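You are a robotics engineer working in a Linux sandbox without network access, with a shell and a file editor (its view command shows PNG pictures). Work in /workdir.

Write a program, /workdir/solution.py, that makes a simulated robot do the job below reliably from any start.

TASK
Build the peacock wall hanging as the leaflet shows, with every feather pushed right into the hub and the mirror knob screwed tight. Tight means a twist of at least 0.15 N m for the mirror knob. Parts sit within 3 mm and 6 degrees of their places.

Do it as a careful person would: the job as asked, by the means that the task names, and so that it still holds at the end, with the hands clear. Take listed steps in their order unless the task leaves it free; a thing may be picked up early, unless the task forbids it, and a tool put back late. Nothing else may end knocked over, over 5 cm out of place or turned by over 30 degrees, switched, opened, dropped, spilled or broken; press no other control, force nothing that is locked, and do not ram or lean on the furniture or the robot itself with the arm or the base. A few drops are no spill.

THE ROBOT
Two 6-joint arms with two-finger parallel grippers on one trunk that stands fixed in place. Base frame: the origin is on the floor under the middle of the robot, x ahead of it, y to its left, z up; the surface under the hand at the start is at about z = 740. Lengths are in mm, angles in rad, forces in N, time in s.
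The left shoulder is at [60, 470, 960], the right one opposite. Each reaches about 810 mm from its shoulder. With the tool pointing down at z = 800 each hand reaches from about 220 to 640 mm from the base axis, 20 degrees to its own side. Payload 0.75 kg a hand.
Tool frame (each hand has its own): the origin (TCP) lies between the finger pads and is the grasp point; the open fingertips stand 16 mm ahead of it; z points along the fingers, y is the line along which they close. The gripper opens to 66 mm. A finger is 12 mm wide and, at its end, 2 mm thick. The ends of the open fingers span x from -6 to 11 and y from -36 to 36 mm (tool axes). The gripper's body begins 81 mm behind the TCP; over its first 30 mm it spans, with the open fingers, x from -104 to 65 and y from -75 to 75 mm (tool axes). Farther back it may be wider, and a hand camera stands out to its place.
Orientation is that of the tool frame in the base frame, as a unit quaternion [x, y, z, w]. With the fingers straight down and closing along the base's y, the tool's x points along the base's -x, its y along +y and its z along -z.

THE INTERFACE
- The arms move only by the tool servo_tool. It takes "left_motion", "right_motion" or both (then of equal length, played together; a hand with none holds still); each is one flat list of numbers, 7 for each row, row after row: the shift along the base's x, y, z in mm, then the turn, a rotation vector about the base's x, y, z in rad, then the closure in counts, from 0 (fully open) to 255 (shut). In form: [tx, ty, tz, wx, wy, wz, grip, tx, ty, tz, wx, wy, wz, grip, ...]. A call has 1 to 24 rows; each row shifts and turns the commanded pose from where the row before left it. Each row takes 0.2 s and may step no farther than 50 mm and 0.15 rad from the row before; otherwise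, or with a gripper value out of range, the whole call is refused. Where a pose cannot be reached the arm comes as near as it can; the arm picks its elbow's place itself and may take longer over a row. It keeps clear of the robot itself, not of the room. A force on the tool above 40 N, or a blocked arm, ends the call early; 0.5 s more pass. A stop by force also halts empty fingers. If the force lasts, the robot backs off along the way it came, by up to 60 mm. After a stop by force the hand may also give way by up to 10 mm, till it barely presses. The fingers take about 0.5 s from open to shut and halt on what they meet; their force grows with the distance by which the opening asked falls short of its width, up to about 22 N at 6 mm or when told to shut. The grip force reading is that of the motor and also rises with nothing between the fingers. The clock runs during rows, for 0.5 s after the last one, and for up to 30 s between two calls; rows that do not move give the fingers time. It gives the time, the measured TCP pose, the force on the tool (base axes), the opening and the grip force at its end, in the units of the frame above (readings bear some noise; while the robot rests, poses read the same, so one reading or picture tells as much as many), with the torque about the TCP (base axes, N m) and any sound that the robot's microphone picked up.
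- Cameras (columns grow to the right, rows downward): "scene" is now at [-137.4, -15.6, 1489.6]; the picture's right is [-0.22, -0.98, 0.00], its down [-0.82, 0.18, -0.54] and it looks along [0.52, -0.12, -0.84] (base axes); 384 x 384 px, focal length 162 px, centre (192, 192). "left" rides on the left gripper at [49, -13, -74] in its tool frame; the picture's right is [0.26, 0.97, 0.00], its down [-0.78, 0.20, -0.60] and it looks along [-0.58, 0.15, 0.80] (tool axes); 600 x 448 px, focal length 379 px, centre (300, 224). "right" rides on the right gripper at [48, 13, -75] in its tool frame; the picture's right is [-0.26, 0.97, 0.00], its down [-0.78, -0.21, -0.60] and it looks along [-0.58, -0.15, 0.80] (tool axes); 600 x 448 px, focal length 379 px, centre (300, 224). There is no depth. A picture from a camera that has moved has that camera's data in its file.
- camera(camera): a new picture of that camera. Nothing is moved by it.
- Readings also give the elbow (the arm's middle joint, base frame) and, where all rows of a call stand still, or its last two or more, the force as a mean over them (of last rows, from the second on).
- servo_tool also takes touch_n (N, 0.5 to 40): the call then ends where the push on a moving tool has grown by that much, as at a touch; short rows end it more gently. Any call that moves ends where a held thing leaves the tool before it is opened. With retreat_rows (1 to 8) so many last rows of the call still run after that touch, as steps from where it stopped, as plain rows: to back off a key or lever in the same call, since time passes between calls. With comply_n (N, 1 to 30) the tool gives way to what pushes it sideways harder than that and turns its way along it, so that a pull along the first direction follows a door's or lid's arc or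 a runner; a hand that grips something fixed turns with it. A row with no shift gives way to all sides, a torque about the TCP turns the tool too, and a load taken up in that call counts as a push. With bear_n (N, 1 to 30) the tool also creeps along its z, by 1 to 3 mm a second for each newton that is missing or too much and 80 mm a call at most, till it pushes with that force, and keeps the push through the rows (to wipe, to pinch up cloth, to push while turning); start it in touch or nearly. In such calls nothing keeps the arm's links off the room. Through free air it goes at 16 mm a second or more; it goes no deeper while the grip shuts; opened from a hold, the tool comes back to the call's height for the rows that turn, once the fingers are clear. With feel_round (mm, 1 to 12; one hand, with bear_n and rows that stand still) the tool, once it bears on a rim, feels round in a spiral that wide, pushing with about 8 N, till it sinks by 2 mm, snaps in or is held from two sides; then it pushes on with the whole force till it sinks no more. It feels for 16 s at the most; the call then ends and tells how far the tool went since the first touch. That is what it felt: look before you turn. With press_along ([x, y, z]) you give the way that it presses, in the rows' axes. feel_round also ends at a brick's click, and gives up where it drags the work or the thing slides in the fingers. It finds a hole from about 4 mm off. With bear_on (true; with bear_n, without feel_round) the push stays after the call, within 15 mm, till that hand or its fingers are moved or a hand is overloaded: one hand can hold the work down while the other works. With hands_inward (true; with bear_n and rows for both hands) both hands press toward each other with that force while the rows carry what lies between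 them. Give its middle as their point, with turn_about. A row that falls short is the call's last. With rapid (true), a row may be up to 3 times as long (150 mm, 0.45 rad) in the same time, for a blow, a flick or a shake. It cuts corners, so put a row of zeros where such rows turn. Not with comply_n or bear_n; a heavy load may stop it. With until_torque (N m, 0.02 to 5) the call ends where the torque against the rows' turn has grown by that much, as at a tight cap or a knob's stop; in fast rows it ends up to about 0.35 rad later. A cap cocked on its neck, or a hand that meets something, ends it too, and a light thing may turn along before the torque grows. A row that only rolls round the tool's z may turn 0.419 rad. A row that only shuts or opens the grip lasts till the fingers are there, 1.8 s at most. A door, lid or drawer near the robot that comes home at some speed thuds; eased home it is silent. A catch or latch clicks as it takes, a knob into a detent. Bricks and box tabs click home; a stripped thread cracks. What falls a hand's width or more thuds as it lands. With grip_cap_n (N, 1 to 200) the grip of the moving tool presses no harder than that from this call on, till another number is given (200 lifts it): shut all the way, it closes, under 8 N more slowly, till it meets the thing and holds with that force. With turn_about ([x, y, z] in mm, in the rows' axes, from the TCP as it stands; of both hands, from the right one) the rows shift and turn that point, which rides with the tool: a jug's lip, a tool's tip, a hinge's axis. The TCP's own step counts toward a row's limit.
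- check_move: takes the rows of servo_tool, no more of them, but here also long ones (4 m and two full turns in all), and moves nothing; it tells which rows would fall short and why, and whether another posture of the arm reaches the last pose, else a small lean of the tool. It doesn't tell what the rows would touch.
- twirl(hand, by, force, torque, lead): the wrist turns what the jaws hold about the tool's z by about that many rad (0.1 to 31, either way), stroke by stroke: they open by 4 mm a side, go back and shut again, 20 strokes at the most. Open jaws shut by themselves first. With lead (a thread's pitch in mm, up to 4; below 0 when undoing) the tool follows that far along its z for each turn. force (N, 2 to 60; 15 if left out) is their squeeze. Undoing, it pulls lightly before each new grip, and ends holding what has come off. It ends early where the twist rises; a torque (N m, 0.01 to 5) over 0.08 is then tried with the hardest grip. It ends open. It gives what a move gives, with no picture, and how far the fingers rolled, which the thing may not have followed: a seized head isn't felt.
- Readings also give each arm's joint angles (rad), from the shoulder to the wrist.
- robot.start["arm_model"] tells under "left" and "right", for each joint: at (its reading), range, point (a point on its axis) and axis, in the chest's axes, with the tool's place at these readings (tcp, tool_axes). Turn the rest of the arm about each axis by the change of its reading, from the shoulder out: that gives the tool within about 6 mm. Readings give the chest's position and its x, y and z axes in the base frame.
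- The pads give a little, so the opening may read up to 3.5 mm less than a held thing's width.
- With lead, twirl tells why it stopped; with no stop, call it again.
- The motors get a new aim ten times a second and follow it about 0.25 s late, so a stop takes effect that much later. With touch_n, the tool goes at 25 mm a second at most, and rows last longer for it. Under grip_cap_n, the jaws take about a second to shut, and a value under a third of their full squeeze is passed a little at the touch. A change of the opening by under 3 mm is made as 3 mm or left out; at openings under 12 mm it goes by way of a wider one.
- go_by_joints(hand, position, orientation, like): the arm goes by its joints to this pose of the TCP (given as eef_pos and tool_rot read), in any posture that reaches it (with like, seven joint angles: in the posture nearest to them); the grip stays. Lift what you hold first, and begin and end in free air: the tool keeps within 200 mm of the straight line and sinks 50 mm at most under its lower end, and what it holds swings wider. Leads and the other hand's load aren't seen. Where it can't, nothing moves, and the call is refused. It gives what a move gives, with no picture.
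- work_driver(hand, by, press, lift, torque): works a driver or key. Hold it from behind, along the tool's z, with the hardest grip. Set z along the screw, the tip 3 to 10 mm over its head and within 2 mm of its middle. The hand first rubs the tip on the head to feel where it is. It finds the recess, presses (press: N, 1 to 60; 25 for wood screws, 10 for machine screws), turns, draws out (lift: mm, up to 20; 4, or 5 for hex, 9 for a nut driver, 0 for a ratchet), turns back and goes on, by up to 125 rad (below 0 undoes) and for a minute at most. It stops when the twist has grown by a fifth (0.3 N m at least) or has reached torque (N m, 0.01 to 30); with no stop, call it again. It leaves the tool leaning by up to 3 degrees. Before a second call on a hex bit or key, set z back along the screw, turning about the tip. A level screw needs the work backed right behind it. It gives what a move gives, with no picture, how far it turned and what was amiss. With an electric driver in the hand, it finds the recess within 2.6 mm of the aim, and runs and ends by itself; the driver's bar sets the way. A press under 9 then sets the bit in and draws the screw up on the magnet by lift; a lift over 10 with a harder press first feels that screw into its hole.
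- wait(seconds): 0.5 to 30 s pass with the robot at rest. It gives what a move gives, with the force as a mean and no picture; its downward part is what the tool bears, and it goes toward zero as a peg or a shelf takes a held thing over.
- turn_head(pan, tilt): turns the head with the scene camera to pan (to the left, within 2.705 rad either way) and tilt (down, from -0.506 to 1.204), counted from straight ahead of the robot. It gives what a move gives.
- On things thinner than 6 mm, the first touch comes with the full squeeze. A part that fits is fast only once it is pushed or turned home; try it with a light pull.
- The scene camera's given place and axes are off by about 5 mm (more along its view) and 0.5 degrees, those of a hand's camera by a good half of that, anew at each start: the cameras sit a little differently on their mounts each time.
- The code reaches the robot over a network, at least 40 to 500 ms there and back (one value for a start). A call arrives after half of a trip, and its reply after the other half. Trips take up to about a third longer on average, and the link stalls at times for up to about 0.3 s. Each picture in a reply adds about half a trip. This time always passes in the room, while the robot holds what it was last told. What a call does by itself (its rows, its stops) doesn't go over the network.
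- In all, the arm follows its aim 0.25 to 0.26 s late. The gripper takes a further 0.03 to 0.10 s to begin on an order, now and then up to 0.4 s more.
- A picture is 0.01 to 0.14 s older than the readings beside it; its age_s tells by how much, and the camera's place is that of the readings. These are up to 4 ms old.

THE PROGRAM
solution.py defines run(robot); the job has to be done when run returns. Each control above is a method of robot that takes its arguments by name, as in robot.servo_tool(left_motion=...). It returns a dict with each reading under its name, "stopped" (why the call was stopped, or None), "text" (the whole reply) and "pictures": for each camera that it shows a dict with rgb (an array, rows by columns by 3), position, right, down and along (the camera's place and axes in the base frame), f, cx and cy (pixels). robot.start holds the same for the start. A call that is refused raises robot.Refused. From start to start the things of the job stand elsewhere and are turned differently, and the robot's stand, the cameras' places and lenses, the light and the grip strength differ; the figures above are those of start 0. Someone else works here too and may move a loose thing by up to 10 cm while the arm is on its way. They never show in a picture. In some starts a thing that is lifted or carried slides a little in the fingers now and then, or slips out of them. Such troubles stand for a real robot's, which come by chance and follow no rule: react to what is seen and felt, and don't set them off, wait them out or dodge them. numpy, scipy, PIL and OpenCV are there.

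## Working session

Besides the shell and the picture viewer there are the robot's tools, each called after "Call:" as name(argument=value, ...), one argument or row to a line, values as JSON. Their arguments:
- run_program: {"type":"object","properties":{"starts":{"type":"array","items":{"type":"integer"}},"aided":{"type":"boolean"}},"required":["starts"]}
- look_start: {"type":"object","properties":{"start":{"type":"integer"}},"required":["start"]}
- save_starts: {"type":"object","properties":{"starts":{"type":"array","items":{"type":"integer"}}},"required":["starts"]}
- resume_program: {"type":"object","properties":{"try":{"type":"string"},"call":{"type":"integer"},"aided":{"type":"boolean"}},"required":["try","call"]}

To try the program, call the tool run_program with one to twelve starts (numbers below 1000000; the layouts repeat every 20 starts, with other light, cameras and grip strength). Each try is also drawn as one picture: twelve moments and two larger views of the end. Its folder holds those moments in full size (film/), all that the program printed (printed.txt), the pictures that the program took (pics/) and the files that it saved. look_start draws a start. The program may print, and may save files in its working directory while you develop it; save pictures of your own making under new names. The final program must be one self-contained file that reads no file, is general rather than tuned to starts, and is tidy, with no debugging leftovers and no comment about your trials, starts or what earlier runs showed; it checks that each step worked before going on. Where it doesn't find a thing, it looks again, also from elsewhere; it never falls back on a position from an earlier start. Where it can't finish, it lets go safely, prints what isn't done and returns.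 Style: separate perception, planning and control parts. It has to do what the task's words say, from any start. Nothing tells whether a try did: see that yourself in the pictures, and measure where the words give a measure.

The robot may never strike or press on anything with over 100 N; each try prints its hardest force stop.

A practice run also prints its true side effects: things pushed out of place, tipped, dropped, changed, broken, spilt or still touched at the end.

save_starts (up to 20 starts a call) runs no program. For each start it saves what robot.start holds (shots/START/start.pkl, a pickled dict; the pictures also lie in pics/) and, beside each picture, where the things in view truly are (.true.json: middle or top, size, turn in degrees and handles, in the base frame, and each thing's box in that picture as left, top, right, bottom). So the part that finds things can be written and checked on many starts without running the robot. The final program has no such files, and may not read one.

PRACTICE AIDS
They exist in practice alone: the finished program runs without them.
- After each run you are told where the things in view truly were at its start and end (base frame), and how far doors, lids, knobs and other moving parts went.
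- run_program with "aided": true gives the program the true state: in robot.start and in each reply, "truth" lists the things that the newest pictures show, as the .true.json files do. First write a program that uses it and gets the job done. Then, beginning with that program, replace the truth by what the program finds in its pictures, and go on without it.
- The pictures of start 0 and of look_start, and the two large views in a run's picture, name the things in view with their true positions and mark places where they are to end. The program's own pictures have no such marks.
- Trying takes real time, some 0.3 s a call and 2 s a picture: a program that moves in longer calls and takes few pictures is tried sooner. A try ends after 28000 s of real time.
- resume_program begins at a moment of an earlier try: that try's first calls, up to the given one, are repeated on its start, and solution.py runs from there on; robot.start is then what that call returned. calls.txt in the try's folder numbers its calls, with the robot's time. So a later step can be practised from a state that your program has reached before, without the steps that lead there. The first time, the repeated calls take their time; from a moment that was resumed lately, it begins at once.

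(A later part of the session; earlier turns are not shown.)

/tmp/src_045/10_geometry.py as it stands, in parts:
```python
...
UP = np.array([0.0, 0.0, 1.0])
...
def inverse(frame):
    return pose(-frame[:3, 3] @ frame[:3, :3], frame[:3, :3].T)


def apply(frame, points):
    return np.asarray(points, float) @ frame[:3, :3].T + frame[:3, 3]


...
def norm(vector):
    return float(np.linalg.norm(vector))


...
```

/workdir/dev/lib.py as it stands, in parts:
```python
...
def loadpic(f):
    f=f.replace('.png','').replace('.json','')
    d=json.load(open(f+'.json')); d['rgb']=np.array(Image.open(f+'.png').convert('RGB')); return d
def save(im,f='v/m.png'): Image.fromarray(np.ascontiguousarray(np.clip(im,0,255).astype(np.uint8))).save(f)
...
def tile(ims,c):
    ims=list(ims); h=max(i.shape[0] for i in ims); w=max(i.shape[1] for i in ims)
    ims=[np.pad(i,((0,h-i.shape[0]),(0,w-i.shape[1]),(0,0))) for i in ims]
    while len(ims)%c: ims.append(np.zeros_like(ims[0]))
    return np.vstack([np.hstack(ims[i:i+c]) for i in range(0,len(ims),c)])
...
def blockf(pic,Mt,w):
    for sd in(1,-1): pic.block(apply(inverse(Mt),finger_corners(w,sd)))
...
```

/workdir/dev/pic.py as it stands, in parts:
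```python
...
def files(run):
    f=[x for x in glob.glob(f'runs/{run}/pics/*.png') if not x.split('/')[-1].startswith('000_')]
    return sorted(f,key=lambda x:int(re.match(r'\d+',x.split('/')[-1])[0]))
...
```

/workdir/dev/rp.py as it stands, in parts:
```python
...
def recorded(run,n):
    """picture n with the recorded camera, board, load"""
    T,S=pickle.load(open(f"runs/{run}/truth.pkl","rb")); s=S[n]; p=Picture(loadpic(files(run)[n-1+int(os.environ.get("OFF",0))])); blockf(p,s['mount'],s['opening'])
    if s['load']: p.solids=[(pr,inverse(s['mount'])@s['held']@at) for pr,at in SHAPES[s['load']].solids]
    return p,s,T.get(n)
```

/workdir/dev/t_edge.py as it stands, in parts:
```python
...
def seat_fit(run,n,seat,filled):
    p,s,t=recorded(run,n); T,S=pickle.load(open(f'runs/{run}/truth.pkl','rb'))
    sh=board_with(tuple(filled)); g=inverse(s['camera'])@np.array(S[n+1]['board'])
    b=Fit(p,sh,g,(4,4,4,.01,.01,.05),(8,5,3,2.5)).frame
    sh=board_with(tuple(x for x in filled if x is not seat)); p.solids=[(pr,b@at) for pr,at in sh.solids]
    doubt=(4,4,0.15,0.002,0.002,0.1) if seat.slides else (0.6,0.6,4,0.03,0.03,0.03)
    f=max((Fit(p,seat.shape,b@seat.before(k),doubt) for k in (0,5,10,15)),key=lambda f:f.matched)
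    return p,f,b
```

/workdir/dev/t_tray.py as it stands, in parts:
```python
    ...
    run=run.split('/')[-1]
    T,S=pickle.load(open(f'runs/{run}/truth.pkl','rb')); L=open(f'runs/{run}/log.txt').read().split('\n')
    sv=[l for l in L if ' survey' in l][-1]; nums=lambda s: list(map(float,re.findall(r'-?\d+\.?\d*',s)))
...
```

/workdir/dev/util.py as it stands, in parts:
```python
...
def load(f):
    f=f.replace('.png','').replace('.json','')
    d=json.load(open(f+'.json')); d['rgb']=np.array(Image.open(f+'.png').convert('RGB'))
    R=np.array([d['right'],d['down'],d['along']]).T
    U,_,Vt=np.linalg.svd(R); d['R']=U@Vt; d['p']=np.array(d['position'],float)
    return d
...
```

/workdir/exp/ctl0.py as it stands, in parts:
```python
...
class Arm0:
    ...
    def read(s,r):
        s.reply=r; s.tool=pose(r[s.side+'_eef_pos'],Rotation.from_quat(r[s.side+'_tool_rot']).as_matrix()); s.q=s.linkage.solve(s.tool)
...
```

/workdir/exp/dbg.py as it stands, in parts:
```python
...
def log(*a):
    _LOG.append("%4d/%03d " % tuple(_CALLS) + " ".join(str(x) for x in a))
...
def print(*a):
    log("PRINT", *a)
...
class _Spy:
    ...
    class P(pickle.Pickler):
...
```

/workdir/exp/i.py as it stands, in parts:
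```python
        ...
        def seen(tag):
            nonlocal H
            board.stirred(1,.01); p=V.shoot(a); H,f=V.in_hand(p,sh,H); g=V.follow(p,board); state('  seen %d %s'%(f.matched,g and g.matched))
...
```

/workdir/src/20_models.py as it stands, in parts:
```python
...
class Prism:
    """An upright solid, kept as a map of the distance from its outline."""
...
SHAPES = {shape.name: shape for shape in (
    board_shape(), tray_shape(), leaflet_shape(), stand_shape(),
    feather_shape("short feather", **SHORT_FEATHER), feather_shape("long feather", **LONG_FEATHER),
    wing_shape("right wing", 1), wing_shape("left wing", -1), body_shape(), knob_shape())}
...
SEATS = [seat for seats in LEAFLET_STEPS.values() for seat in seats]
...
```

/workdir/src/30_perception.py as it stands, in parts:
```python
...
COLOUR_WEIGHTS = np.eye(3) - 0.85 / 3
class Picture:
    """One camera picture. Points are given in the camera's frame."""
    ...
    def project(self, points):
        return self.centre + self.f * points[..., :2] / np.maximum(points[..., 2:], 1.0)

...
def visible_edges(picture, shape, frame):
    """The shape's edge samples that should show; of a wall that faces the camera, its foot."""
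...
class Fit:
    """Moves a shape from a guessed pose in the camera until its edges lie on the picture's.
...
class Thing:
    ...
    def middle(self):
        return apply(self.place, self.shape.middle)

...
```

View /workdir/v/m.png

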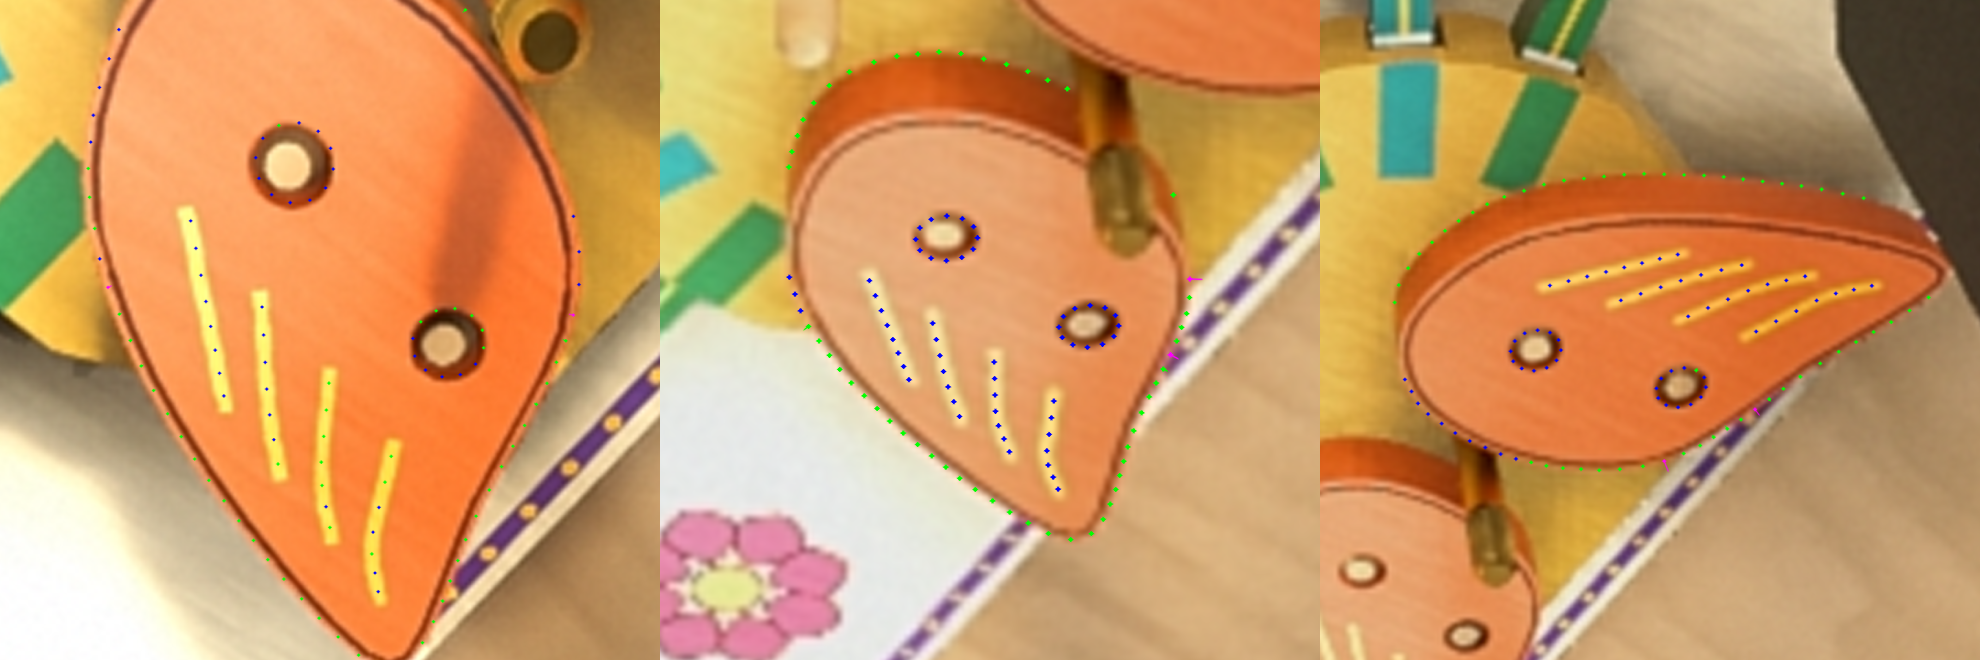

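```bash
cd /workdir && sed -n 52,66p exp/dbg.py; cat src/50_control.py
```

```text
    return job
_SHOTS = {}
_shoot = Vision.shoot
def _sh(self, arm):
    p = _shoot(self, arm); job = _JOB[0]; b = job.bench; h = job.hands[arm]
    _SHOTS[_CALLS[1]] = dict(call=_CALLS[0], side=arm.side, joints=p.joints, opening=arm.opening, camera=self.camera(p), mount=self.mounts[arm], offsets=arm.offsets,
        board=b.board and b.board.place, filled=[SEATS.index(s) for s in b.filled], load=h.load and h.load.shape.name, held=h.held, loose=[(t.shape.name, t.place) for t in b.loose], trays=[t.place for t in b.trays], leaflet=b.leaflet and b.leaflet.place)
    return p
Vision.shoot = _sh
_JOB = [None]
_init = Job.__init__
def _in(self, robot): _JOB[0] = self; _init(self, robot)
Job.__init__ = _in
_advance = Job.advance
def _adv(self, seats):
# ======================================================================================
# Control
# ======================================================================================

class Setback(Exception):
    """A step has not worked out; the job then looks again and plans anew."""


class Arm:
    """One arm. Its soft joints sag and stick, so every aim leads the wanted angles by that much."""
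    STIFFNESS = np.array([80.0, 100.0, 120.0, 30.0, 30.0, 17.0]) * 1000

    def __init__(self, robot, side):
        self.robot, self.side, self.linkage = robot, side, Linkage(robot.start, side)
        self.offsets, self.asked, self.other = np.zeros(6), 66, None
        self.note(robot.start)
        self.way, self.trim = np.zeros(6), np.zeros(6)
        self.drift()

    def note(self, reply):
        self.reply = reply
        self.opening = reply[self.side + "_gripper_width"]
        read = pose(reply[self.side + "_eef_pos"], Rotation.from_quat(reply[self.side + "_tool_rot"]).as_matrix())
        self.joints, solved = joints_of(reply[self.side + "_joint angles"]), self.linkage.solve(read)
        if solved is not None and np.abs(solved - self.joints).max() < 0.02:
            self.joints = (self.joints + solved) / 2

    def call(self, control, **arguments):
        try:
            self.note(control(**arguments))
        except self.robot.Refused as refusal:
            self.drift()
            raise Setback(f"a move was refused: {refusal}") from refusal

    def drift(self):
        """After a move of either arm has ended early, the robot aims at about where this one stands."""
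        self.aim, self.command, self.adrift = self.joints, self.linkage.forward(self.joints), True

    @property
    def tool(self):
        """Where the tool truly is."""
        return self.linkage.forward(self.joints + self.offsets)

    @property
    def twist(self):
        """The torque in N m with which the tool is turned clockwise, as seen from above."""
        return self.reply[self.side + "_wrist_torque"][2]

    def reaches(self, tool, margin=0.006):
        joints = self.linkage.solve(tool)
        return joints is not None and self.linkage.slack(joints - self.offsets) > margin

    def joints_for(self, tool):
        if not self.reaches(tool, 0.0):
            raise Setback("a pose is out of reach")
        return self.linkage.solve(tool) - self.offsets

    def lead(self, joints, way):
        """How far an aim has to lie beyond the joints for them to go on moving that way."""
        reach = norm((self.linkage.chain(joints)[1][3] - self.linkage.shoulder)[:2]) / 100
        sag = np.array([0, 2.8 - 4.9 * reach, -4.4 - 1.15 * reach, 0, 0, 0])
        play = np.array([4.0, 1.4 + 2.5 * reach, 7.5, 2.7, 2.0, 4.0])
        return (sag + way * play) / 1000

    def strain(self, joints, force):
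        """How far an aim has to lie beyond the joints for the tool to bear with a force."""
        return 0 if force is None else self.linkage.jacobian(joints + self.offsets)[:3].T @ force / self.STIFFNESS

    def anchor(self):
        """Makes sure of where the robot is aiming, after something else than rows has moved it."""
        aim = self.joints + self.lead(self.joints, 0)
        tool = self.linkage.forward(aim)
        self.call(self.robot.go_by_joints, hand=self.side, position=tool[:3, 3].tolist(),
                  orientation=Rotation.from_matrix(tool[:3, :3]).as_quat().tolist(), like=np.insert(aim, 2, 0).tolist())
        self.aim, self.command, self.way, self.adrift = aim, tool, np.zeros(6), False

    def rows_to(self, aim):
        """The rows from the present aim to a new one, in the steps that the robot resolves."""
        for count in range(1, 200):
            tools = [self.linkage.forward(joints) for joints in np.linspace(self.aim, aim, count + 1)]
            steps = [step_between(a, b) for a, b in zip(tools, tools[1:])]
            if all(norm(step[:3]) < 48 and norm(step[3:]) < 0.145 for step in steps) and (
                    np.abs(aim - self.aim).max() < 0.3 * count):
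                break
        self.aim, rows = aim, []
        for tool in tools[1:]:
            step = step_between(self.command, tool)
            step = np.r_[step[:3].round(1), step[3:].round(4)]
            self.command = stepped(self.command, step)
            rows.append([*step, round(255 * (1 - self.asked / 66))])
        return rows

    def send(self, aims):
        rows = [row for aim in aims for row in self.rows_to(aim)]
        for first in range(0, len(rows), 24):
            self.call(self.robot.servo_tool, **{self.side + "_motion": np.ravel(rows[first:first + 24]).tolist()})
            if self.reply["stopped"] or "out of reach" in self.reply["text"]:
                log("STOP", self.reply["text"].split("\n")[-1])  # DBG
                self.other.note(self.reply)
                self.other.drift()
                self.drift()
                raise Setback(self.reply["stopped"] or "the arm fell short")

    def follow(self, path, force=None, learn=False):
        """Runs through joint angles; with a force, the tool bears that way while it does."""
        aims, last = [], self.joints
        for joints in path:
            self.way = np.where(np.abs(joints - last) > 0.0004, np.sign(joints - last), self.way)
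            aims.append(joints + self.lead(joints, self.way) + self.trim + self.strain(joints, force))
            last = joints
        self.send(aims + aims[-1:])
        if learn:
            self.trim += 0.25 * np.clip(path[-1] - self.joints, -0.006, 0.006)

    def glide(self, *tools, speed=10.0, **options):
        """Straight moves of the tool from pose to pose, by speed mm a row."""
        path = []
        for start, end in zip((self.tool, *tools), tools):
            step = step_between(start, end)
            count = int(np.ceil(max(norm(step[:3]), 200 * norm(step[3:]), 0.1) / speed))
            path += [self.joints_for(stepped(start, step * (i + 1) / count)) for i in range(count)]
        if np.abs(np.diff([self.joints, *path], axis=0)).max() > 0.5:
            raise Setback("the wrist would have to swing round")
        self.follow(path, **options)

    def roll(self, by):
        """Turns the tool about its own axis, while all other joints keep still."""
        self.send([self.aim + np.r_[np.zeros(5), self.linkage.sense * by]] * 2)

    def rest(self, force=None):
        """Takes all strain off the joints but that of a force; a stop has done so already."""
        self.way = np.zeros(6)
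        if not self.adrift:
            self.send([self.joints + self.lead(self.joints, 0) + self.trim + self.strain(self.joints, force)])

    def set_opening(self, opening):
        """The fingers go to this opening during the next move."""
        self.asked = np.clip(opening, 0, 66)

    def grip(self, opening):
        self.set_opening(opening)
        self.send([self.aim] * 4)


class Hand:
    """What one arm does with things. load is the part that it holds, at the pose held in the tool frame."""
    TIP_DIP = 0.045
    SQUEEZE = 6.5
    HOLDING_FORCE = 3.5
    THREADING_FORCE = 1.5
    NUDGING_FORCE = 1.5
    DRAG_LAG = 7.0
    LEAST_TWIST = 0.15
    MOST_TWIST = 0.3
    TWIST_MARGIN = 0.12
    KNOB_OPENING = 43

    def __init__(self, arm, bench, planner):
        self.arm, self.bench, self.planner, self.vision = arm, bench, planner, bench.vision
        self.load = self.held = self.grasp = None
        self.engaged = self.parked = self.snug = False
        self.twists, self.peaks = [], []

    def within_reach(self, tool):
        nearer = self.planner.drawn_in(self.arm, tool)
        if nearer is None:
            raise Setback("a pose is out of reach")
        return nearer

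    def rise(self, height=TRAVEL_Z):
        """Straight up, and inward where the arm is too short for that."""
        arm, tool = self.arm, self.arm.tool
        if tool[2, 3] < height - 5:
            stops = [self.planner.drawn_in(arm, raised(tool, by)) for by in np.linspace(0, height - tool[2, 3], 4)[1:]]
            if stops[0] is not None:
                arm.glide(*[stop for stop in stops if stop is not None], speed=12)
        if arm.adrift:
            arm.anchor()

    def run_along(self, path):
        if path is None:
            raise Setback("there is no way to a pose")
        if path:
            before = [self.arm.joints, *path][-2]
            run_in = (path[-1] - before) * min(0.5, 0.06 / np.abs(path[-1] - before).max())
            self.parked = False
            self.arm.follow([*path[:-1], path[-1] - run_in, path[-1]])

    def travel(self, tool):
        self.rise()
        self.run_along(self.planner.route(self.arm, tool, hand_points(66)))

    def lift(self):
        """A feather whose stem is in the hub or under the body is drawn out first."""
        place = self.whereabouts()
        if "feather" in self.load.shape.name and place[2, 3] < 6 and place[:2, 0] @ place[:2, 3] > 0:
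            if by := way_out(self.bench.board.shape, place, 5):
                self.arm.glide(self.tool_for(place @ flat(by, 0)), speed=3)
        self.rise(self.arm.tool[2, 3] + 26)
        if not self.load.tumbled:
            self.sight_load()

    def carry(self, tool):
        """Brings the part in the fingers over a pose of the tool."""
        points = np.r_[hand_points(round(self.grasp.width)), apply(self.held, self.load.shape.corners)]
        goal = self.within_reach(raised(tool, max(20, TRAVEL_Z - tool[2, 3])))
        self.run_along(self.planner.carrying_route(self.arm, goal, points))

    def park(self):
        if not self.parked:
            self.travel(self.planner.parking(self.arm))
            self.parked = True

    def look_from(self, tool):
        self.arm.set_opening(66)
        self.travel(tool)
        return self.vision.shoot(self.arm)

    def hover(self, tool):
        """Goes to where the camera has a good look before the tool comes down to a pose."""
        self.travel(self.within_reach(raised(tool, max(LOOK_HEIGHT, TRAVEL_Z - tool[2, 3]))))

    def take(self, move):
        """Comes down from above a thing and shuts the fingers on it."""
        arm, thing, before = self.arm, move.thing, move.tool
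        arm.glide(self.within_reach(shifted(raised(before, 40), before[:3, 0] * (8, 8, 0))), learn=True)
        if not thing.tumbled:
            thing.stirred(1.5, 0.02)
            if not self.vision.follow(self.vision.shoot(arm), thing) or norm((move.tool - before)[:3, 3]) > 7:
                raise Setback(f"the {thing.shape.name} is not where it was")
        arm.set_opening(move.opening)
        way = thing.place[:3, :3] @ move.grasp.way
        arm.glide(shifted(move.tool, way * (16 + 10 * thing.tumbled)), speed=6, learn=True)
        arm.glide(move.tool, speed=3)
        log("  down", st(step_between(move.tool, arm.tool)), move.opening)  # DBG
        if arm.tool[2, 3] > move.tool[2, 3] + 3:
            thing.stirred()
            raise Setback(f"the fingers did not get round the {thing.shape.name}")
        self.grasp = move.grasp
        self.held = inverse(move.grasp.squared) if thing.tumbled else inverse(arm.tool) @ thing.place
        arm.grip(move.grasp.width - self.SQUEEZE)
        thing.stirred()
        log("  grip", arm.opening, move.grasp.width)  # DBG
        if not self.pinches() or arm.opening > move.grasp.width + 1.2 + 4 * thing.tumbled:
            raise Setback(f"the fingers missed the {thing.shape.name}")
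        if thing is not self.bench.board:
            self.load = thing
            self.bench.forget(thing)

    def let_go(self, by=10):
        arm = self.arm
        arm.rest()
        arm.grip(arm.opening + by)
        part = self.unload()
        if part and part.tumbled:
            arm.glide(self.within_reach(arm.tool @ pose(-25 * UP)), speed=4)
        self.rise(max(TRAVEL_Z, arm.tool[2, 3] + 40))

    def unload(self):
        """Notes where the part has left the fingers, and returns it."""
        part, self.load, self.engaged = self.load, None, False
        if part:
            self.bench.last_seen[part.shape] = apply(self.arm.tool @ self.held, part.shape.centre)
        return part

    def pinches(self):
        return self.arm.opening > self.arm.asked + 1.5

    def holds(self):
        return self.load is not None and self.pinches()

    def sight_load(self):
        """Takes a picture and measures how the part sits in the fingers."""
        if not self.holds():
            raise Setback(f"the {self.load.shape.name} has slipped out")
        picture, shape = self.vision.shoot(self.arm), self.load.shape
        self.bench.hide_behind_board(picture)
        fit = self.vision.in_hand(picture, shape, self.held)
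        log("    in hand", fit.matched, fit.expected, st(step_between(self.held, self.vision.mounts[self.arm] @ fit.frame)), self.arm.opening)  # DBG
        if fit.convinces(0.35):
            self.held = self.vision.mounts[self.arm] @ fit.frame
        elif self.grasp.final:
            raise Setback(f"the {shape.name} does not show in the fingers")
        picture.solids = self.load.solids(inverse(self.vision.mounts[self.arm]) @ self.held)
        return picture

    def sight(self, touched=False):
        """Measures the part and the board, and returns the part's pose in the board's frame."""
        board = self.bench.board
        board.stirred(*((3.0, 0.04) if touched else (0.7, 0.006)))
        before = board.place  # DBG
        picture = self.sight_load()
        if not self.vision.follow(picture, board, roam=120) and self.bench.in_view(picture, board) > 60:
            if not self.engaged:
                self.rise(TRAVEL_Z + 60)
            if not self.vision.follow(self.sight_load(), board, roam=140):
                raise Setback("the board does not show")
        place = self.whereabouts()
        log("  sight", desc(inverse(self.aimed.place) @ place), "board moved", st(step_between(before, board.place)), *sounds(self.arm))  # DBG
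        return place

    def whereabouts(self):
        """The pose of the part in the fingers, in the board's frame."""
        return inverse(self.bench.board.place) @ self.arm.tool @ self.held

    def tool_for(self, place):
        """The tool's pose that puts the part at a place in the board's frame; it leans if the wrist needs that."""
        tool = self.bench.board.place @ place @ inverse(self.held)
        axis = np.cross(UP, heading(self.arm.linkage.polar(tool[:3, 3])[0]))
        leaning = (turning_about(apply(tool, FINGERTIP), rot(axis * lean * side)) @ tool
                   for lean, side in product((0, 0.02, 0.04, 0.07, 0.11, 0.16), (-1, 1)))
        return next(filter(self.arm.reaches, leaning), tool)

    def enter(self, seat, gate):
        """Brings the part past the slot's mouth or a pin's top."""
        arm, distance = self.arm, seat.gates[gate]
        if seat.slides:
            ready = seat.before(stand_off(self.bench.board.shape, seat), 8, self.TIP_DIP)
            way = [seat.before(distance + 5, -1, self.TIP_DIP), seat.before(distance - 9, -1, self.TIP_DIP)]
        else:
            ready, way = seat.before(distance + 5.5), [seat.before(distance - 5)]
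        bias = np.zeros(3)
        for attempt in range(8 if seat.slides else 5):
            if attempt and seat.slides:
                arm.glide(self.tool_for(way[0]), speed=4)
            arm.glide(self.tool_for(ready), speed=5, learn=not attempt and not gate)
            self.engaged = gate > 0
            self.sight(touched=attempt > 0)
            self.engaged = True
            arm.glide(*(self.tool_for(shifted(place, -bias)) for place in way), speed=2)
            place = self.sight(touched=True)
            aside = seat.aside(place, gate) * (gate == 0)
            if not seat.has_taken(place, gate) and (not seat.slides or seat.miss(place)[0] < distance - 0.7):
                self.feel_way_in(seat, gate, way[-1], aside)
                place = self.sight(touched=True)
            if seat.has_taken(place, gate):
                return
            bias = np.clip(bias + 0.6 * aside, -4, 4)
            log("RETRY enter", seat.shape.name)  # DBG
        self.engaged = gate > 0
        raise Setback(f"the {seat.shape.name} does not go in")

    def feel_way_in(self, seat, gate, place, aside):
        """Aims at a place past the gate in ever wider circles until the part is in; on one pin already, it swings."""
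        for angles in np.arange(16 if seat.slides else 44).reshape(-1, 4) * np.pi / 4:
            places = []
            for angle, radius in zip(angles, (1 + angles / 9) / (1 + gate)):
                turn = turning_about(np.r_[STUD, 0], rot_z(gate * radius * np.sin(angle / 2) / 40))
                places.append(shifted(place @ turn, (heading(angle) - 0.6 * aside / max(norm(aside), 1)) * radius))
            self.arm.glide(*map(self.tool_for, places), speed=6)
            log("    feel %.1f" % radius, desc(inverse(seat.place) @ self.whereabouts()))  # DBG
            if seat.has_taken(self.whereabouts(), gate):
                return

    def press_home(self, seat):
        arm = self.arm
        inward = -(self.bench.board.place @ seat.place)[:3, :3] @ seat.entry
        if seat.slides:
            arm.glide(self.tool_for(seat.before(4, 0, 0.01)), speed=2)
        for force in (2, 3, 4.5, 6) if seat.slides else (2, 5):
            arm.glide(self.tool_for(seat.before(-1)), speed=1.5, force=inward * force)
            if seat.miss(self.sight(touched=True))[0] < (0.7 if seat.slides else 2.5):
                return
            log("RETRY press", seat.shape.name)  # DBG

    def mount(self, seat):
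        """Sets the part in the fingers into its seat and lets go of it."""
        self.aimed = seat  # DBG
        place = self.whereabouts()
        self.engaged = seat.has_taken(place)
        if self.engaged:
            place = self.sight(touched=True)
        else:
            self.lift()
            lined_up = seat.before(stand_off(self.bench.board.shape, seat))
            for _ in range(3):
                self.carry(self.tool_for(lined_up))
                place = self.sight()
                if norm((place - lined_up)[:2, 3]) < 15:
                    break
            if self.planner.seat_effort(self.arm, inverse(self.held), seat, self.bench.board.place, 0.01) == np.inf:
                raise Setback("the seat is out of reach with this grasp")
        for gate in range(len(seat.gates)):
            if not seat.has_taken(place, gate):
                self.enter(seat, gate)
        if seat is not KNOB_SEAT:
            self.press_home(seat)
        self.let_go()

    def bear_on(self, tool, force):
        """Comes down on something with shut fingers."""
        arm = self.arm
        arm.set_opening(0)
        self.travel(self.within_reach(raised(tool, 70)))
        arm.glide(raised(tool, 10), learn=True)
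        arm.glide(raised(tool, -2), speed=2, force=-UP * force)
        log("  holding", desc(tool), st(step_between(tool, arm.tool)), arm.reply[arm.side + "_ft_force"])  # DBG

    def nudge(self, move):
        """Pushes a part along its ground."""
        self.planner.misses.append(apply(move.tool, FINGERTIP))
        self.bear_on(move.tool, self.NUDGING_FORCE)
        move.thing.put(move.place, (10, 10, 1.5, 0.3))
        self.arm.glide(raised(move.tool, -2), speed=3, force=-UP * self.NUDGING_FORCE)
        self.rise()

    def screw(self):
        """Turns the knob down, stroke by stroke, until its twist has clearly passed the least; tells whether it has.

        A free knob is gripped on the wrist's axis so as not to shake the board, a snug one in the pads' middle.
        """
        self.arm.set_opening(self.KNOB_OPENING)
        self.travel(self.planner.over_knob(self.arm, self.bench.board.place, 20))
        for _ in range(16):
            self.stroke(down=self.grip_knob(FINGERTIP[0] * self.snug) < 2.8)
            self.arm.rest()
            self.arm.grip(self.KNOB_OPENING)
            if sum(max(peak - self.LEAST_TWIST, 0) for peak in self.peaks) > self.TWIST_MARGIN:
                return True
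            back = self.planner.over_knob(self.arm, self.bench.board.place, 20)
            self.arm.follow([self.arm.joints_for(tool) for tool in (raised(self.arm.tool, 6), back)])
        return False

    def grip_knob(self, off_axis):
        """Comes down on the knob on the stud and grips it hard; returns its height over home."""
        arm, board = self.arm, self.bench.board
        picture = self.vision.shoot(arm)
        board.stirred()
        before = board.place  # DBG
        if not self.vision.follow(picture, board, roam=100):
            raise Setback("the board does not show")
        place = self.bench.check(picture, KNOB_SEAT)
        log("  knob", place is not None and desc(inverse(KNOB_SEAT.place) @ place), "board moved", st(step_between(before, board.place)))  # DBG
        if place is None:
            raise Setback("the knob does not show on the stud")
        height, tool = KNOB_SEAT.miss(place)[0], self.planner.over_knob(arm, board.place, 20)
        if norm((tool - arm.tool)[:2, 3]) > 10:
            raise Setback("the board has moved")
        arm.glide(raised(tool, max(height, 2.5) - 20) @ flat(-off_axis, 0), speed=2)
        log("  knob at", apply(inverse(arm.tool) @ board.place, np.r_[STUD, 40]).round(1))  # DBG
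        arm.grip(2 * (KNOB_RADIUS - self.SQUEEZE))
        log("  knob at", apply(inverse(arm.tool) @ board.place, np.r_[STUD, 40]).round(1))  # DBG
        if not self.pinches():
            raise Setback("the knob is not on the stud")
        return height

    def stroke(self, down):
        """Turns the knob until it resists; once it is down, notes how far the twist rises over a free knob's."""
        arm, peak, start, opening = self.arm, 0.0, self.arm.tool, self.arm.opening
        step, self.snug = 0.15 if down else 0.6, down
        self.peaks.append(0.0)
        arm.rest(-UP * self.THREADING_FORCE)
        for _ in range(round(2 * STROKE / step)):
            arm.roll(step)
            self.twists.append(arm.twist)
            rise = arm.twist - np.median(self.twists)
            peak = max(peak, rise)
            self.peaks[-1] = peak * down
            log("    roll %.2f twist %.2f" % ((_ + 1) * step, arm.twist), arm.reply[arm.side + "_ft_force"], arm.opening, st(step_between(start, arm.tool)), arm.reply[arm.other.side + "_ft_force"], *sounds(arm))  # DBG
            slipping = peak > 0.14 and rise < peak - 0.1 or arm.opening < opening - 2
            if peak > self.MOST_TWIST or slipping or norm((arm.tool - start)[:2, 3]) > 10:
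                return
        self.snug = down and peak > 0.12

    def put_down(self, place):
        arm, part = self.arm, self.load
        self.lift()
        tool = place @ self.grasp.release
        self.carry(tool)
        if not part.tumbled:
            self.sight_load()
            levelled = place @ inverse(self.held)
            if not part.shape.round and self.planner.effort(arm, levelled, 0.02) < np.inf:
                tool = levelled
            tool = raised(tool, place[2, 3] + 0.5 - apply(tool @ self.held, part.shape.rim)[:, 2].min())
        arm.glide(raised(tool, 14), learn=True)
        arm.glide(tool, speed=3)
        lying = arm.tool @ self.held
        log("  release", desc(lying), st(step_between(tool, arm.tool)))  # DBG
        self.let_go(66 if part.tumbled and abs(self.held[1, 2]) < 0.5 else 10)
        if not part.tumbled:
            self.bench.loose.append(part.put(flat(*lying[:2, 3], place[2, 3], yaw_of(lying)), (4, 4, 1.5, 0.1)))

    def drag(self, place):
        """Draws the board along the table; the arm gives under the pull, so it aims a little farther."""
        shift, start = (place - self.bench.board.place)[:3, 3] * (1, 1, 0), self.arm.tool
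        try:
            self.arm.glide(self.within_reach(shifted(start, shift + unit(shift) * self.DRAG_LAG)), speed=4)
        finally:
            for thing in self.bench.board_and_riders():
                thing.put(shifted(thing.place, (self.arm.tool - start)[:3, 3] * (1, 1, 0)), (10, 10, 0.5, 0.2))
        self.let_go(14)

    def set_aside(self):
        """Puts the part in the fingers down on the nearest free place."""
        self.grasp = copy(self.grasp)
        self.grasp.final = False
        for place in self.planner.free_places(self.load, self.arm.tool[:3, 3]):
            if self.planner.room_to_let_go(self.arm, self.load, self.grasp, place):
                return self.put_down(place)

    def recover(self):
        """After a setback, leaves the hand empty and clear of everything."""
        for attempt in range(4):
            try:
                if self.holds() and not self.engaged and attempt < 2:
                    self.set_aside()
                if self.pinches():
                    self.let_go()
                self.unload()
                return self.rise()
            except Exception as setback:
                if not isinstance(setback, Setback): log("PRINT CRASH", _trace())  # DBG
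                print("Setback:", setback)
```

```bash
cd /workdir && cat > /tmp/col.py <<'E'
exec(open('dev/t_edge.py').read())
from multiprocessing import Pool
def work(run):
    T,S=pickle.load(open(f'runs/{run}/truth.pkl','rb')); out=[]; seen=set()
    for l in open(f'runs/{run}/log.txt'):
        m=re.match(r'\s*\d+/(\d+)\s+(check|follow|in hand) ?(.*?) (\d+) (\d+)',l)
        if not m: continue
        n,kind,name=int(m[1]),m[2],m[3]
        if n not in S or n+1 not in S or (n,kind,name) in seen or n>200: continue
        seen.add((n,kind,name)); s=S[n]
        if kind=='in hand': name=s['load']
        if name not in SHAPES or name in('board','tray'): continue
        if 'feather' in name and (kind!='check' or n%3): continue
        sh=SHAPES[name]
        try:
            if kind=='check':
                if 'feather' in name: continue
                seat=[x for x in SEATS if x.shape is sh][0]
                p,f,b=seat_fit(run,n,seat,[SEATS[i] for i in S[n+1]['filled']])
            elif kind=='follow':
                p,s,t=recorded(run,n); c=[(nm,pl) for nm,pl in s['loose'] if nm==name]
                if not c: continue
                f=Fit(p,sh,inverse(s['camera'])@np.array(c[0][1]),(4,4,5,.01,.01,.1),np.geomspace(12,2.5,5))
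            else:
                p,s,t=recorded(run,n); p.solids=[]
                f=Fit(p,sh,inverse(s['mount'])@np.array(S[n+1]['held'] if S[n+1]['load'] else s['held']),(3,3,3,.06,.06,.08),(20,14,9,5,3,2.5))
        except Exception as e: print(run,n,repr(e)); continue
        if f.matched>35 and f.share>0.4: out.append((run,n,kind,name,f.frame,[(pr.outline,pr.bottom,pr.top,fr) for pr,fr in p.solids],f.matched,f.expected))
    return out
runs=sorted(r[5:] for r in glob.glob('runs/055*')+glob.glob('runs/062*'))
with Pool(os.cpu_count()) as P: D=sum(P.map(work,runs),[])
pickle.dump(D,open('/tmp/wings.pkl','wb')); print(len(D),Counter((d[2],d[3]) for d in D))
E
nproc; time python3 /tmp/col.py
```

```text
2
1115 Counter({('in hand', 'left wing'): 241, ('check', 'knob'): 225, ('in hand', 'body'): 167, ('in hand', 'right wing'): 136, ('in hand', 'knob'): 68, ('check', 'left wing'): 65, ('check', 'right wing'): 56, ('check', 'body'): 46, ('follow', 'left wing'): 34, ('follow', 'right wing'): 28, ('follow', 'body'): 28, ('follow', 'knob'): 21})
real	0m40.938s
user	1m15.368s
sys	0m0.564s
```

```bash
cd /workdir && cat > /tmp/col2.py <<'E'
exec(open('dev/t_edge.py').read())
D=pickle.load(open('/tmp/wings.pkl','rb'))
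_T={}
def load(d):
    run,n,kind,name,frame,solids=d[:6]
    if run not in _T: _T[run]=pickle.load(open(f'runs/{run}/truth.pkl','rb'))[1]
    s=_T[run][n]; p=Picture(loadpic(files(run)[n-1])); blockf(p,s['mount'],s['opening'])
    return p
def ortho(p,frame,sh,cell=0.1,half=(34,34)):
    xs=np.arange(-half[0],half[0],cell)+sh.middle[0]; ys=np.arange(half[1],-half[1],-cell)+sh.middle[1]
    g=np.stack(np.meshgrid(xs,ys),-1); pts=apply(frame,np.c_[g.reshape(-1,2),np.full(g.shape[0]*g.shape[1],sh.middle[2])])
    at=np.float32(p.project(pts)-0.5).reshape(g.shape)
    ok=cv2.remap(1-p.blocked,at[...,0],at[...,1],cv2.INTER_NEAREST)
    return cv2.remap(p.rgb,at[...,0],at[...,1],cv2.INTER_CUBIC),ok,g
if __name__=='__main__':
  ims=[]
  for name in ('right wing','left wing'):
    for kinds in (('follow',),('check',)):
        sh=SHAPES[name]; acc=0;w=0
        for d in D:
            if d[3]==name and d[2] in kinds and apply(d[4],sh.middle)[2]<150 and d[6]/d[7]>0.55:
                im,ok,g=ortho(load(d),d[4],sh); acc=acc+im*ok[...,None]; w=w+ok[...,None].astype(float)
        im=(acc/np.maximum(w,1)); np.save(f'/tmp/{name}_{kinds[0]}.npy',im); im=im.clip(0,255).astype(np.uint8).copy()
        for x,y,_ in sh.edges['point']: cv2.circle(im,(int((x-sh.middle[0]+34)*160),int((34-(y-sh.middle[1]))*160)),24,(0,0,255),-1,cv2.LINE_AA,4)
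        ims.append(im); print(name,kinds,w.max())
  save(tile(ims,2))
E
python3 /tmp/col2.py
```

```text
right wing ('follow',) 27.0
right wing ('check',) 23.0
left wing ('follow',) 33.0
left wing ('check',) 24.0
```

View /workdir/v/m.png

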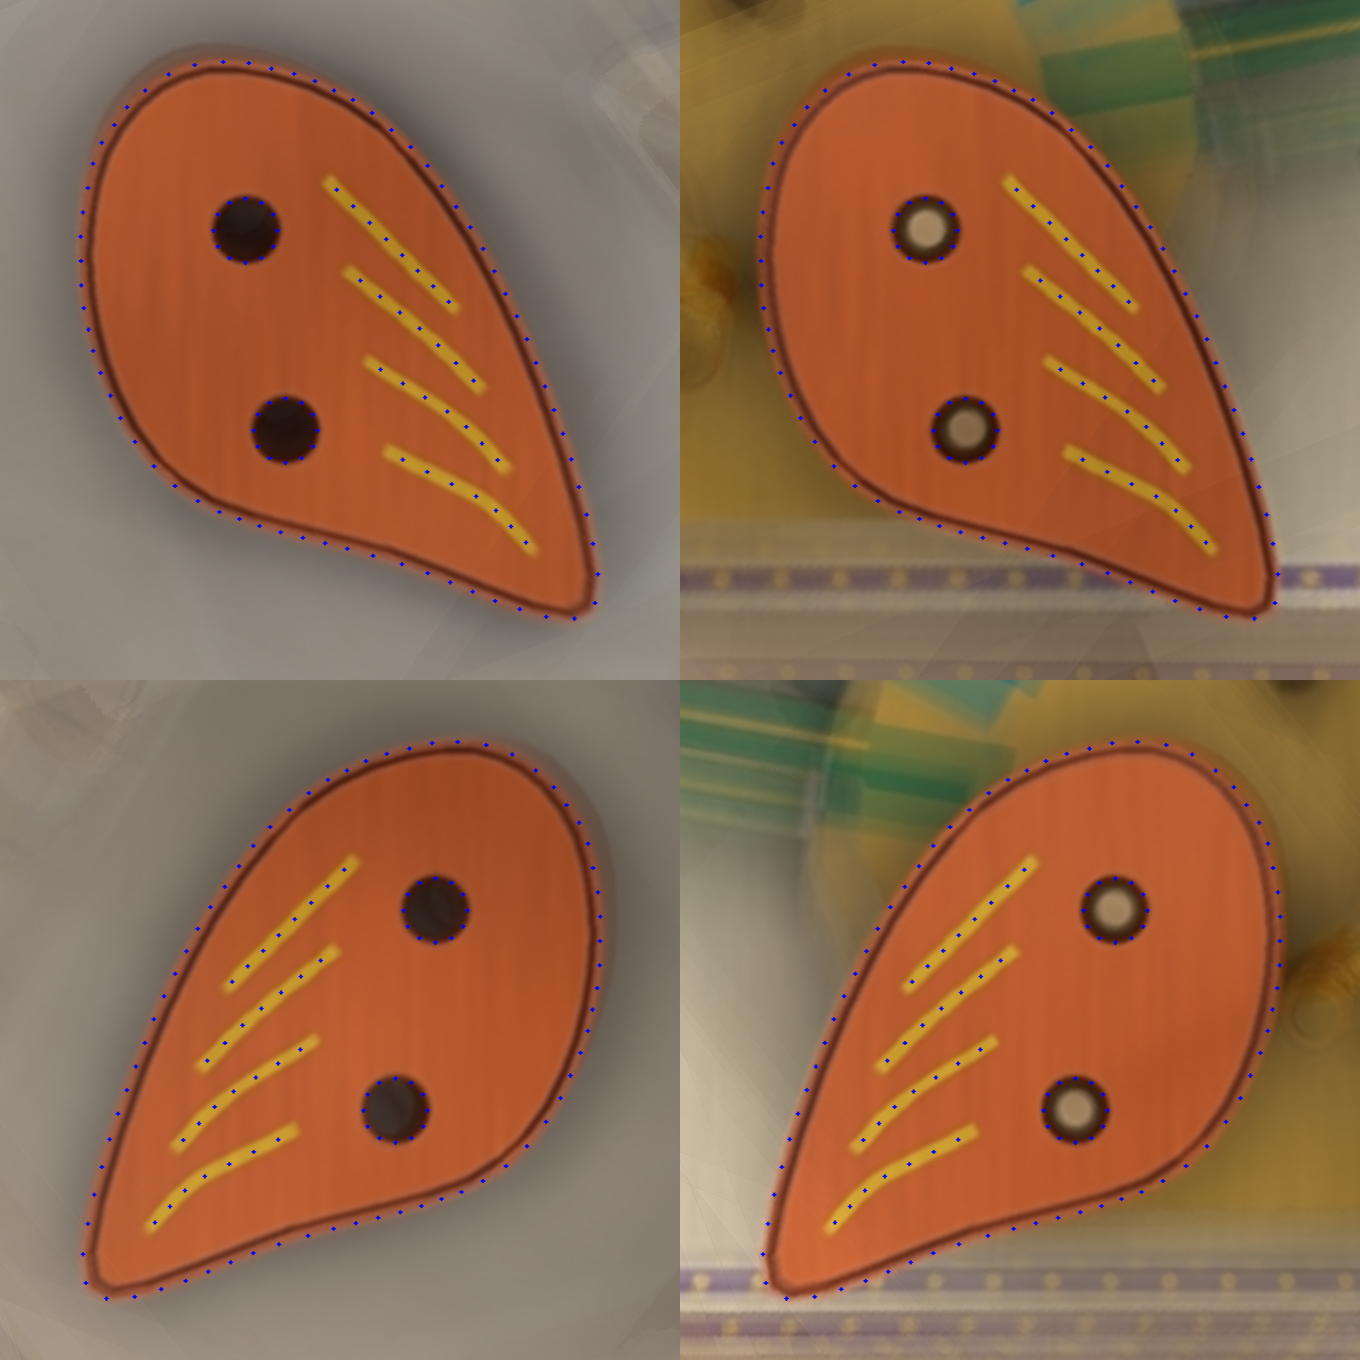

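```bash
cd /workdir && cat > /tmp/col3.py <<'E'
__name__='x'
exec(open('/tmp/col2.py').read())
def response(p,shape,frame,edges):
    points=edges['point']
    pixels,ahead,aside=(p.project(apply(frame,points+0.1*w)) for w in (0,edges['tangent'],np.cross(edges['tangent'],UP)))
    normals=(ahead-pixels)[:,::-1]*(-1,1); normals/=np.linalg.norm(normals,axis=1,keepdims=True)+1e-12
    width=np.abs(((aside-pixels)*normals).sum(1))*10*edges['width']
    half=12; offsets=np.arange(-half,half+1)*0.5; profile=0
    for a in (-0.8,0,0.8):
        at=(pixels[:,None]-0.5+offsets[:,None]*normals[:,None]+a*normals[:,None,::-1]*(-1,1)).astype(np.float32)
        profile=profile+cv2.remap(p.rgb,at[...,0],at[...,1],cv2.INTER_LINEAR,borderMode=cv2.BORDER_REPLICATE)/3
    taps=offsets; sigma=np.clip(width/2,1.1,2.2)[:,None]; bell=np.exp(-0.5*(taps/sigma)**2)
    kernel=np.where(width[:,None]>0,1-(taps/sigma)**2,taps)*bell
    kernel-=bell*kernel.sum(1,keepdims=True)/bell.sum(1,keepdims=True); kernel/=np.maximum(kernel,0).sum(1,keepdims=True)
    return np.einsum('nkc,nk->nc',np.log(profile+12),kernel)
R={}
for i,d in enumerate(D):
    p=load(d); sh=SHAPES[d[3]]; p.solids=[(Prism(o,b,t),fr) for o,b,t,fr in d[5]] if d[2]=='check' and i%1==0 and False else []
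    e=visible_edges(p,sh,d[4]); r=response(p,sh,d[4],e)
    for k in {tuple(c.round(2))+(w,) for c,w in zip(e['contrast'],e['width'])}:
        m=np.all(np.isclose(np.c_[e['contrast'].round(2),e['width']],k),1)
        R.setdefault((d[3].split()[-1],d[2],k),[]).append((d[0],np.median(r[m],0),apply(d[4],sh.middle)[2]))
pickle.dump(R,open('/tmp/resp.pkl','wb'))
for k in sorted(R):
    v=np.array([x[1] for x in R[k]]); c=np.array(k[2][:3]); w=c@COLOUR_WEIGHTS
    s=v@w/(w@c); like=s*np.sqrt((w@c)/((v@COLOUR_WEIGHTS)*v).sum(1)); merit=np.minimum(s,1)*like.clip(0,1)**2
    o=np.argsort(merit); lo=v[o[:max(3,len(o)//8)]].mean(0)
    print(k[0],k[1],c,k[2][3],len(v),'median',np.median(v,0),'low',lo,'merit',np.percentile(merit,[3,10,50]))
E
python3 /tmp/col3.py
```

```text
body check [-1.33 -1.06 -0.34] 0.0 34 median [-1.04 -0.77 -0.33] low [-0.89 -0.66 -0.25] merit [0.63 0.66 0.72]
body check [-0.1   0.53 -0.16] 1.8 46 median [ 0.07  0.3  -0.01] low [0.16 0.27 0.05] merit [0.18 0.21 0.42]
body check [0.12 0.97 1.95] 0.0 46 median [-0.29  0.    0.62] low [-0.52 -0.14  0.39] merit [0.26 0.28 0.35]
body check [1.05 0.77 0.08] 0.0 46 median [ 0.54  0.13 -0.41] low [ 0.37  0.02 -0.5 ] merit [0.43 0.46 0.57]
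body check [ 1.33  0.85 -1.1 ] 0.0 34 median [ 0.27  0.18 -0.66] low [ 0.22  0.15 -0.35] merit [0.22 0.27 0.38]
body check [ 1.33  0.85 -1.1 ] 2.0 35 median [ 0.84  0.53 -0.11] low [0.75 0.5  0.02] merit [0.26 0.27 0.34]
body follow [-1.33 -1.06 -0.34] 0.0 14 median [-1.14 -0.84 -0.35] low [-1.02 -0.74 -0.3 ] merit [0.72 0.72 0.79]
body follow [-0.1   0.53 -0.16] 1.8 28 median [ 0.04  0.32 -0.05] low [0.09 0.23 0.01] merit [0.25 0.37 0.49]
body follow [0.12 0.97 1.95] 0.0 28 median [0.58 0.74 0.86] low [1.17 1.07 0.92] merit [0.01 0.03 0.2 ]
body follow [1.05 0.77 0.08] 0.0 28 median [0.73 0.52 0.08] low [ 0.35  0.07 -0.35] merit [0.42 0.51 0.66]
body follow [ 1.33  0.85 -1.1 ] 0.0 13 median [ 0.19  0.12 -0.97] low [ 0.17  0.09 -0.8 ] merit [0.36 0.36 0.41]
body follow [ 1.33  0.85 -1.1 ] 2.0 15 median [ 0.91  0.54 -0.15] low [ 0.7   0.45 -0.  ] merit [0.2  0.27 0.4 ]
body in hand [-1.33 -1.06 -0.34] 0.0 86 median [-1.07 -0.77 -0.33] low [-0.69 -0.52 -0.21] merit [0.45 0.55 0.74]
body in hand [-0.1   0.53 -0.16] 1.8 167 median [-0.03  0.23 -0.07] low [-0.    0.19 -0.04] merit [0.3  0.33 0.42]
body in hand [0.12 0.97 1.95] 0.0 167 median [0.07 0.36 0.74] low [0.72 0.81 0.85] merit [0.05 0.14 0.32]
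body in hand [1.05 0.77 0.08] 0.0 167 median [ 0.69  0.32 -0.19] low [ 0.41  0.25 -0.16] merit [0.41 0.46 0.65]
body in hand [ 1.33  0.85 -1.1 ] 0.0 86 median [ 0.11  0.05 -0.42] low [ 0.02  0.   -0.14] merit [0.05 0.09 0.21]
body in hand [ 1.33  0.85 -1.1 ] 2.0 86 median [ 0.84  0.53 -0.2 ] low [ 0.75  0.48 -0.1 ] merit [0.34 0.36 0.41]
knob check [-0.11  0.1   0.93] 0.0 225 median [-0.49 -0.23  0.15] low [-0.33 -0.15  0.08] merit [0.18 0.24 0.35]
knob check [ 0.4   0.23 -0.54] 0.0 225 median [0.54 0.44 0.1 ] low [0.78 0.69 0.37] merit [0.17 0.2  0.33]
knob follow [-0.11  0.1   0.93] 0.0 21 median [0.01 0.08 0.29] low [0.03 0.09 0.21] merit [0.16 0.17 0.26]
knob follow [ 0.4   0.23 -0.54] 0.0 21 median [0.57 0.46 0.08] low [1.06 0.99 0.64] merit [0.11 0.12 0.35]
knob in hand [-0.11  0.1   0.93] 0.0 68 median [-0.2  -0.11  0.1 ] low [-0.01 -0.02  0.06] merit [0.04 0.07 0.21]
knob in hand [ 0.4   0.23 -0.54] 0.0 68 median [ 0.5   0.39 -0.01] low [1.   0.93 0.61] merit [0.1  0.14 0.36]
wing check [-0.18  0.42  0.74] 0.0 121 median [0.05 0.35 0.47] low [-0.    0.24  0.12] merit [0.06 0.11 0.45]
wing check [0.05 0.54 0.  ] 1.3 120 median [0.1  0.36 0.17] low [0.05 0.25 0.26] merit [0.03 0.06 0.31]
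wing check [1.4  1.27 0.85] 0.0 121 median [0.61 0.54 0.59] low [0.33 0.4  0.54] merit [0.05 0.07 0.29]
wing follow [-0.18  0.42  0.74] 0.0 62 median [0.04 0.4  0.6 ] low [-0.01  0.22  0.31] merit [0.35 0.4  0.62]
wing follow [0.05 0.54 0.  ] 1.3 62 median [0.1  0.41 0.04] low [0.06 0.34 0.15] merit [0.41 0.58 0.68]
wing follow [1.4  1.27 0.85] 0.0 62 median [0.82 0.81 0.74] low [0.78 0.82 0.83] merit [0.24 0.33 0.47]
wing in hand [-0.18  0.42  0.74] 0.0 377 median [0.07 0.34 0.37] low [0.06 0.26 0.13] merit [0.02 0.07 0.34]
wing in hand [0.05 0.54 0.  ] 1.3 377 median [ 0.08  0.39 -0.02] low [0.05 0.34 0.06] merit [0.52 0.56 0.69]
wing in hand [1.4  1.27 0.85] 0.0 377 median [0.54 0.48 0.47] low [0.34 0.24 0.26] merit [0.08 0.14 0.27]
```

```bash
cd /workdir && grep -E "check (right|left) wing|check knob" runs/062_start4419/log.txt | head -30; grep -E "check knob" runs/062_start5506/log.txt | head; grep -n '"dark"\|"mirror"\|"straw"\|"dot"' src/*.py
```

```text
 473/149     check left wing 75 99 120
 531/165     check right wing 55 93 120
 533/166     check right wing 34 115 120
 533/166     check left wing 36 84 120
 535/167     check right wing 24 89 120
 535/167     check left wing 21 89 120
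 538/168     check right wing 57 111 120
 538/168     check left wing 65 120 120
 616/196     check knob 65 75 84
 618/197     check knob 64 81 84
 626/200     check knob 64 81 84
 637/203     check knob 64 80 84
 654/204     check knob 65 80 84
 671/205     check knob 64 80 84
 688/206     check knob 62 80 84
 732/207     check knob 64 80 84
 776/208     check knob 62 78 84
 820/209     check knob 65 81 84
 864/210     check knob 65 80 84
 717/223     check knob 78 78 84
 720/224     check knob 66 84 84
1137/363     check knob 15 84 84
1139/364     check knob 12 82 84
1141/365     check knob 17 84 84
1143/366     check knob 12 84 84
1145/367     check knob 20 84 84
1253/402     check knob 63 78 84
1255/403     check knob 68 84 84
1275/410     check knob 68 84 84
src/20_models.py:137:        self.add_oval(centre, radius, radius, PART_THICKNESS, "dark", self.colour, count=12)
src/20_models.py:185:            backs[np.linalg.norm(face[:, :2] - hole, axis=1) < 3.2] = names.index("dark")
src/20_models.py:219:    shape.add_slab((WING_OUTLINE * mirror)[::side], "straw")
src/20_models.py:247:    shape.add_oval((0, 0), 8.85, 8.85, KNOB_HEIGHT, "mirror", "gold", count=48)
src/20_models.py:274:        shape.add_dots([(57, 0), (63, 0), (69, 0), (75, 0)] @ axes, 0, "cream", "dot", 1.5)
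```

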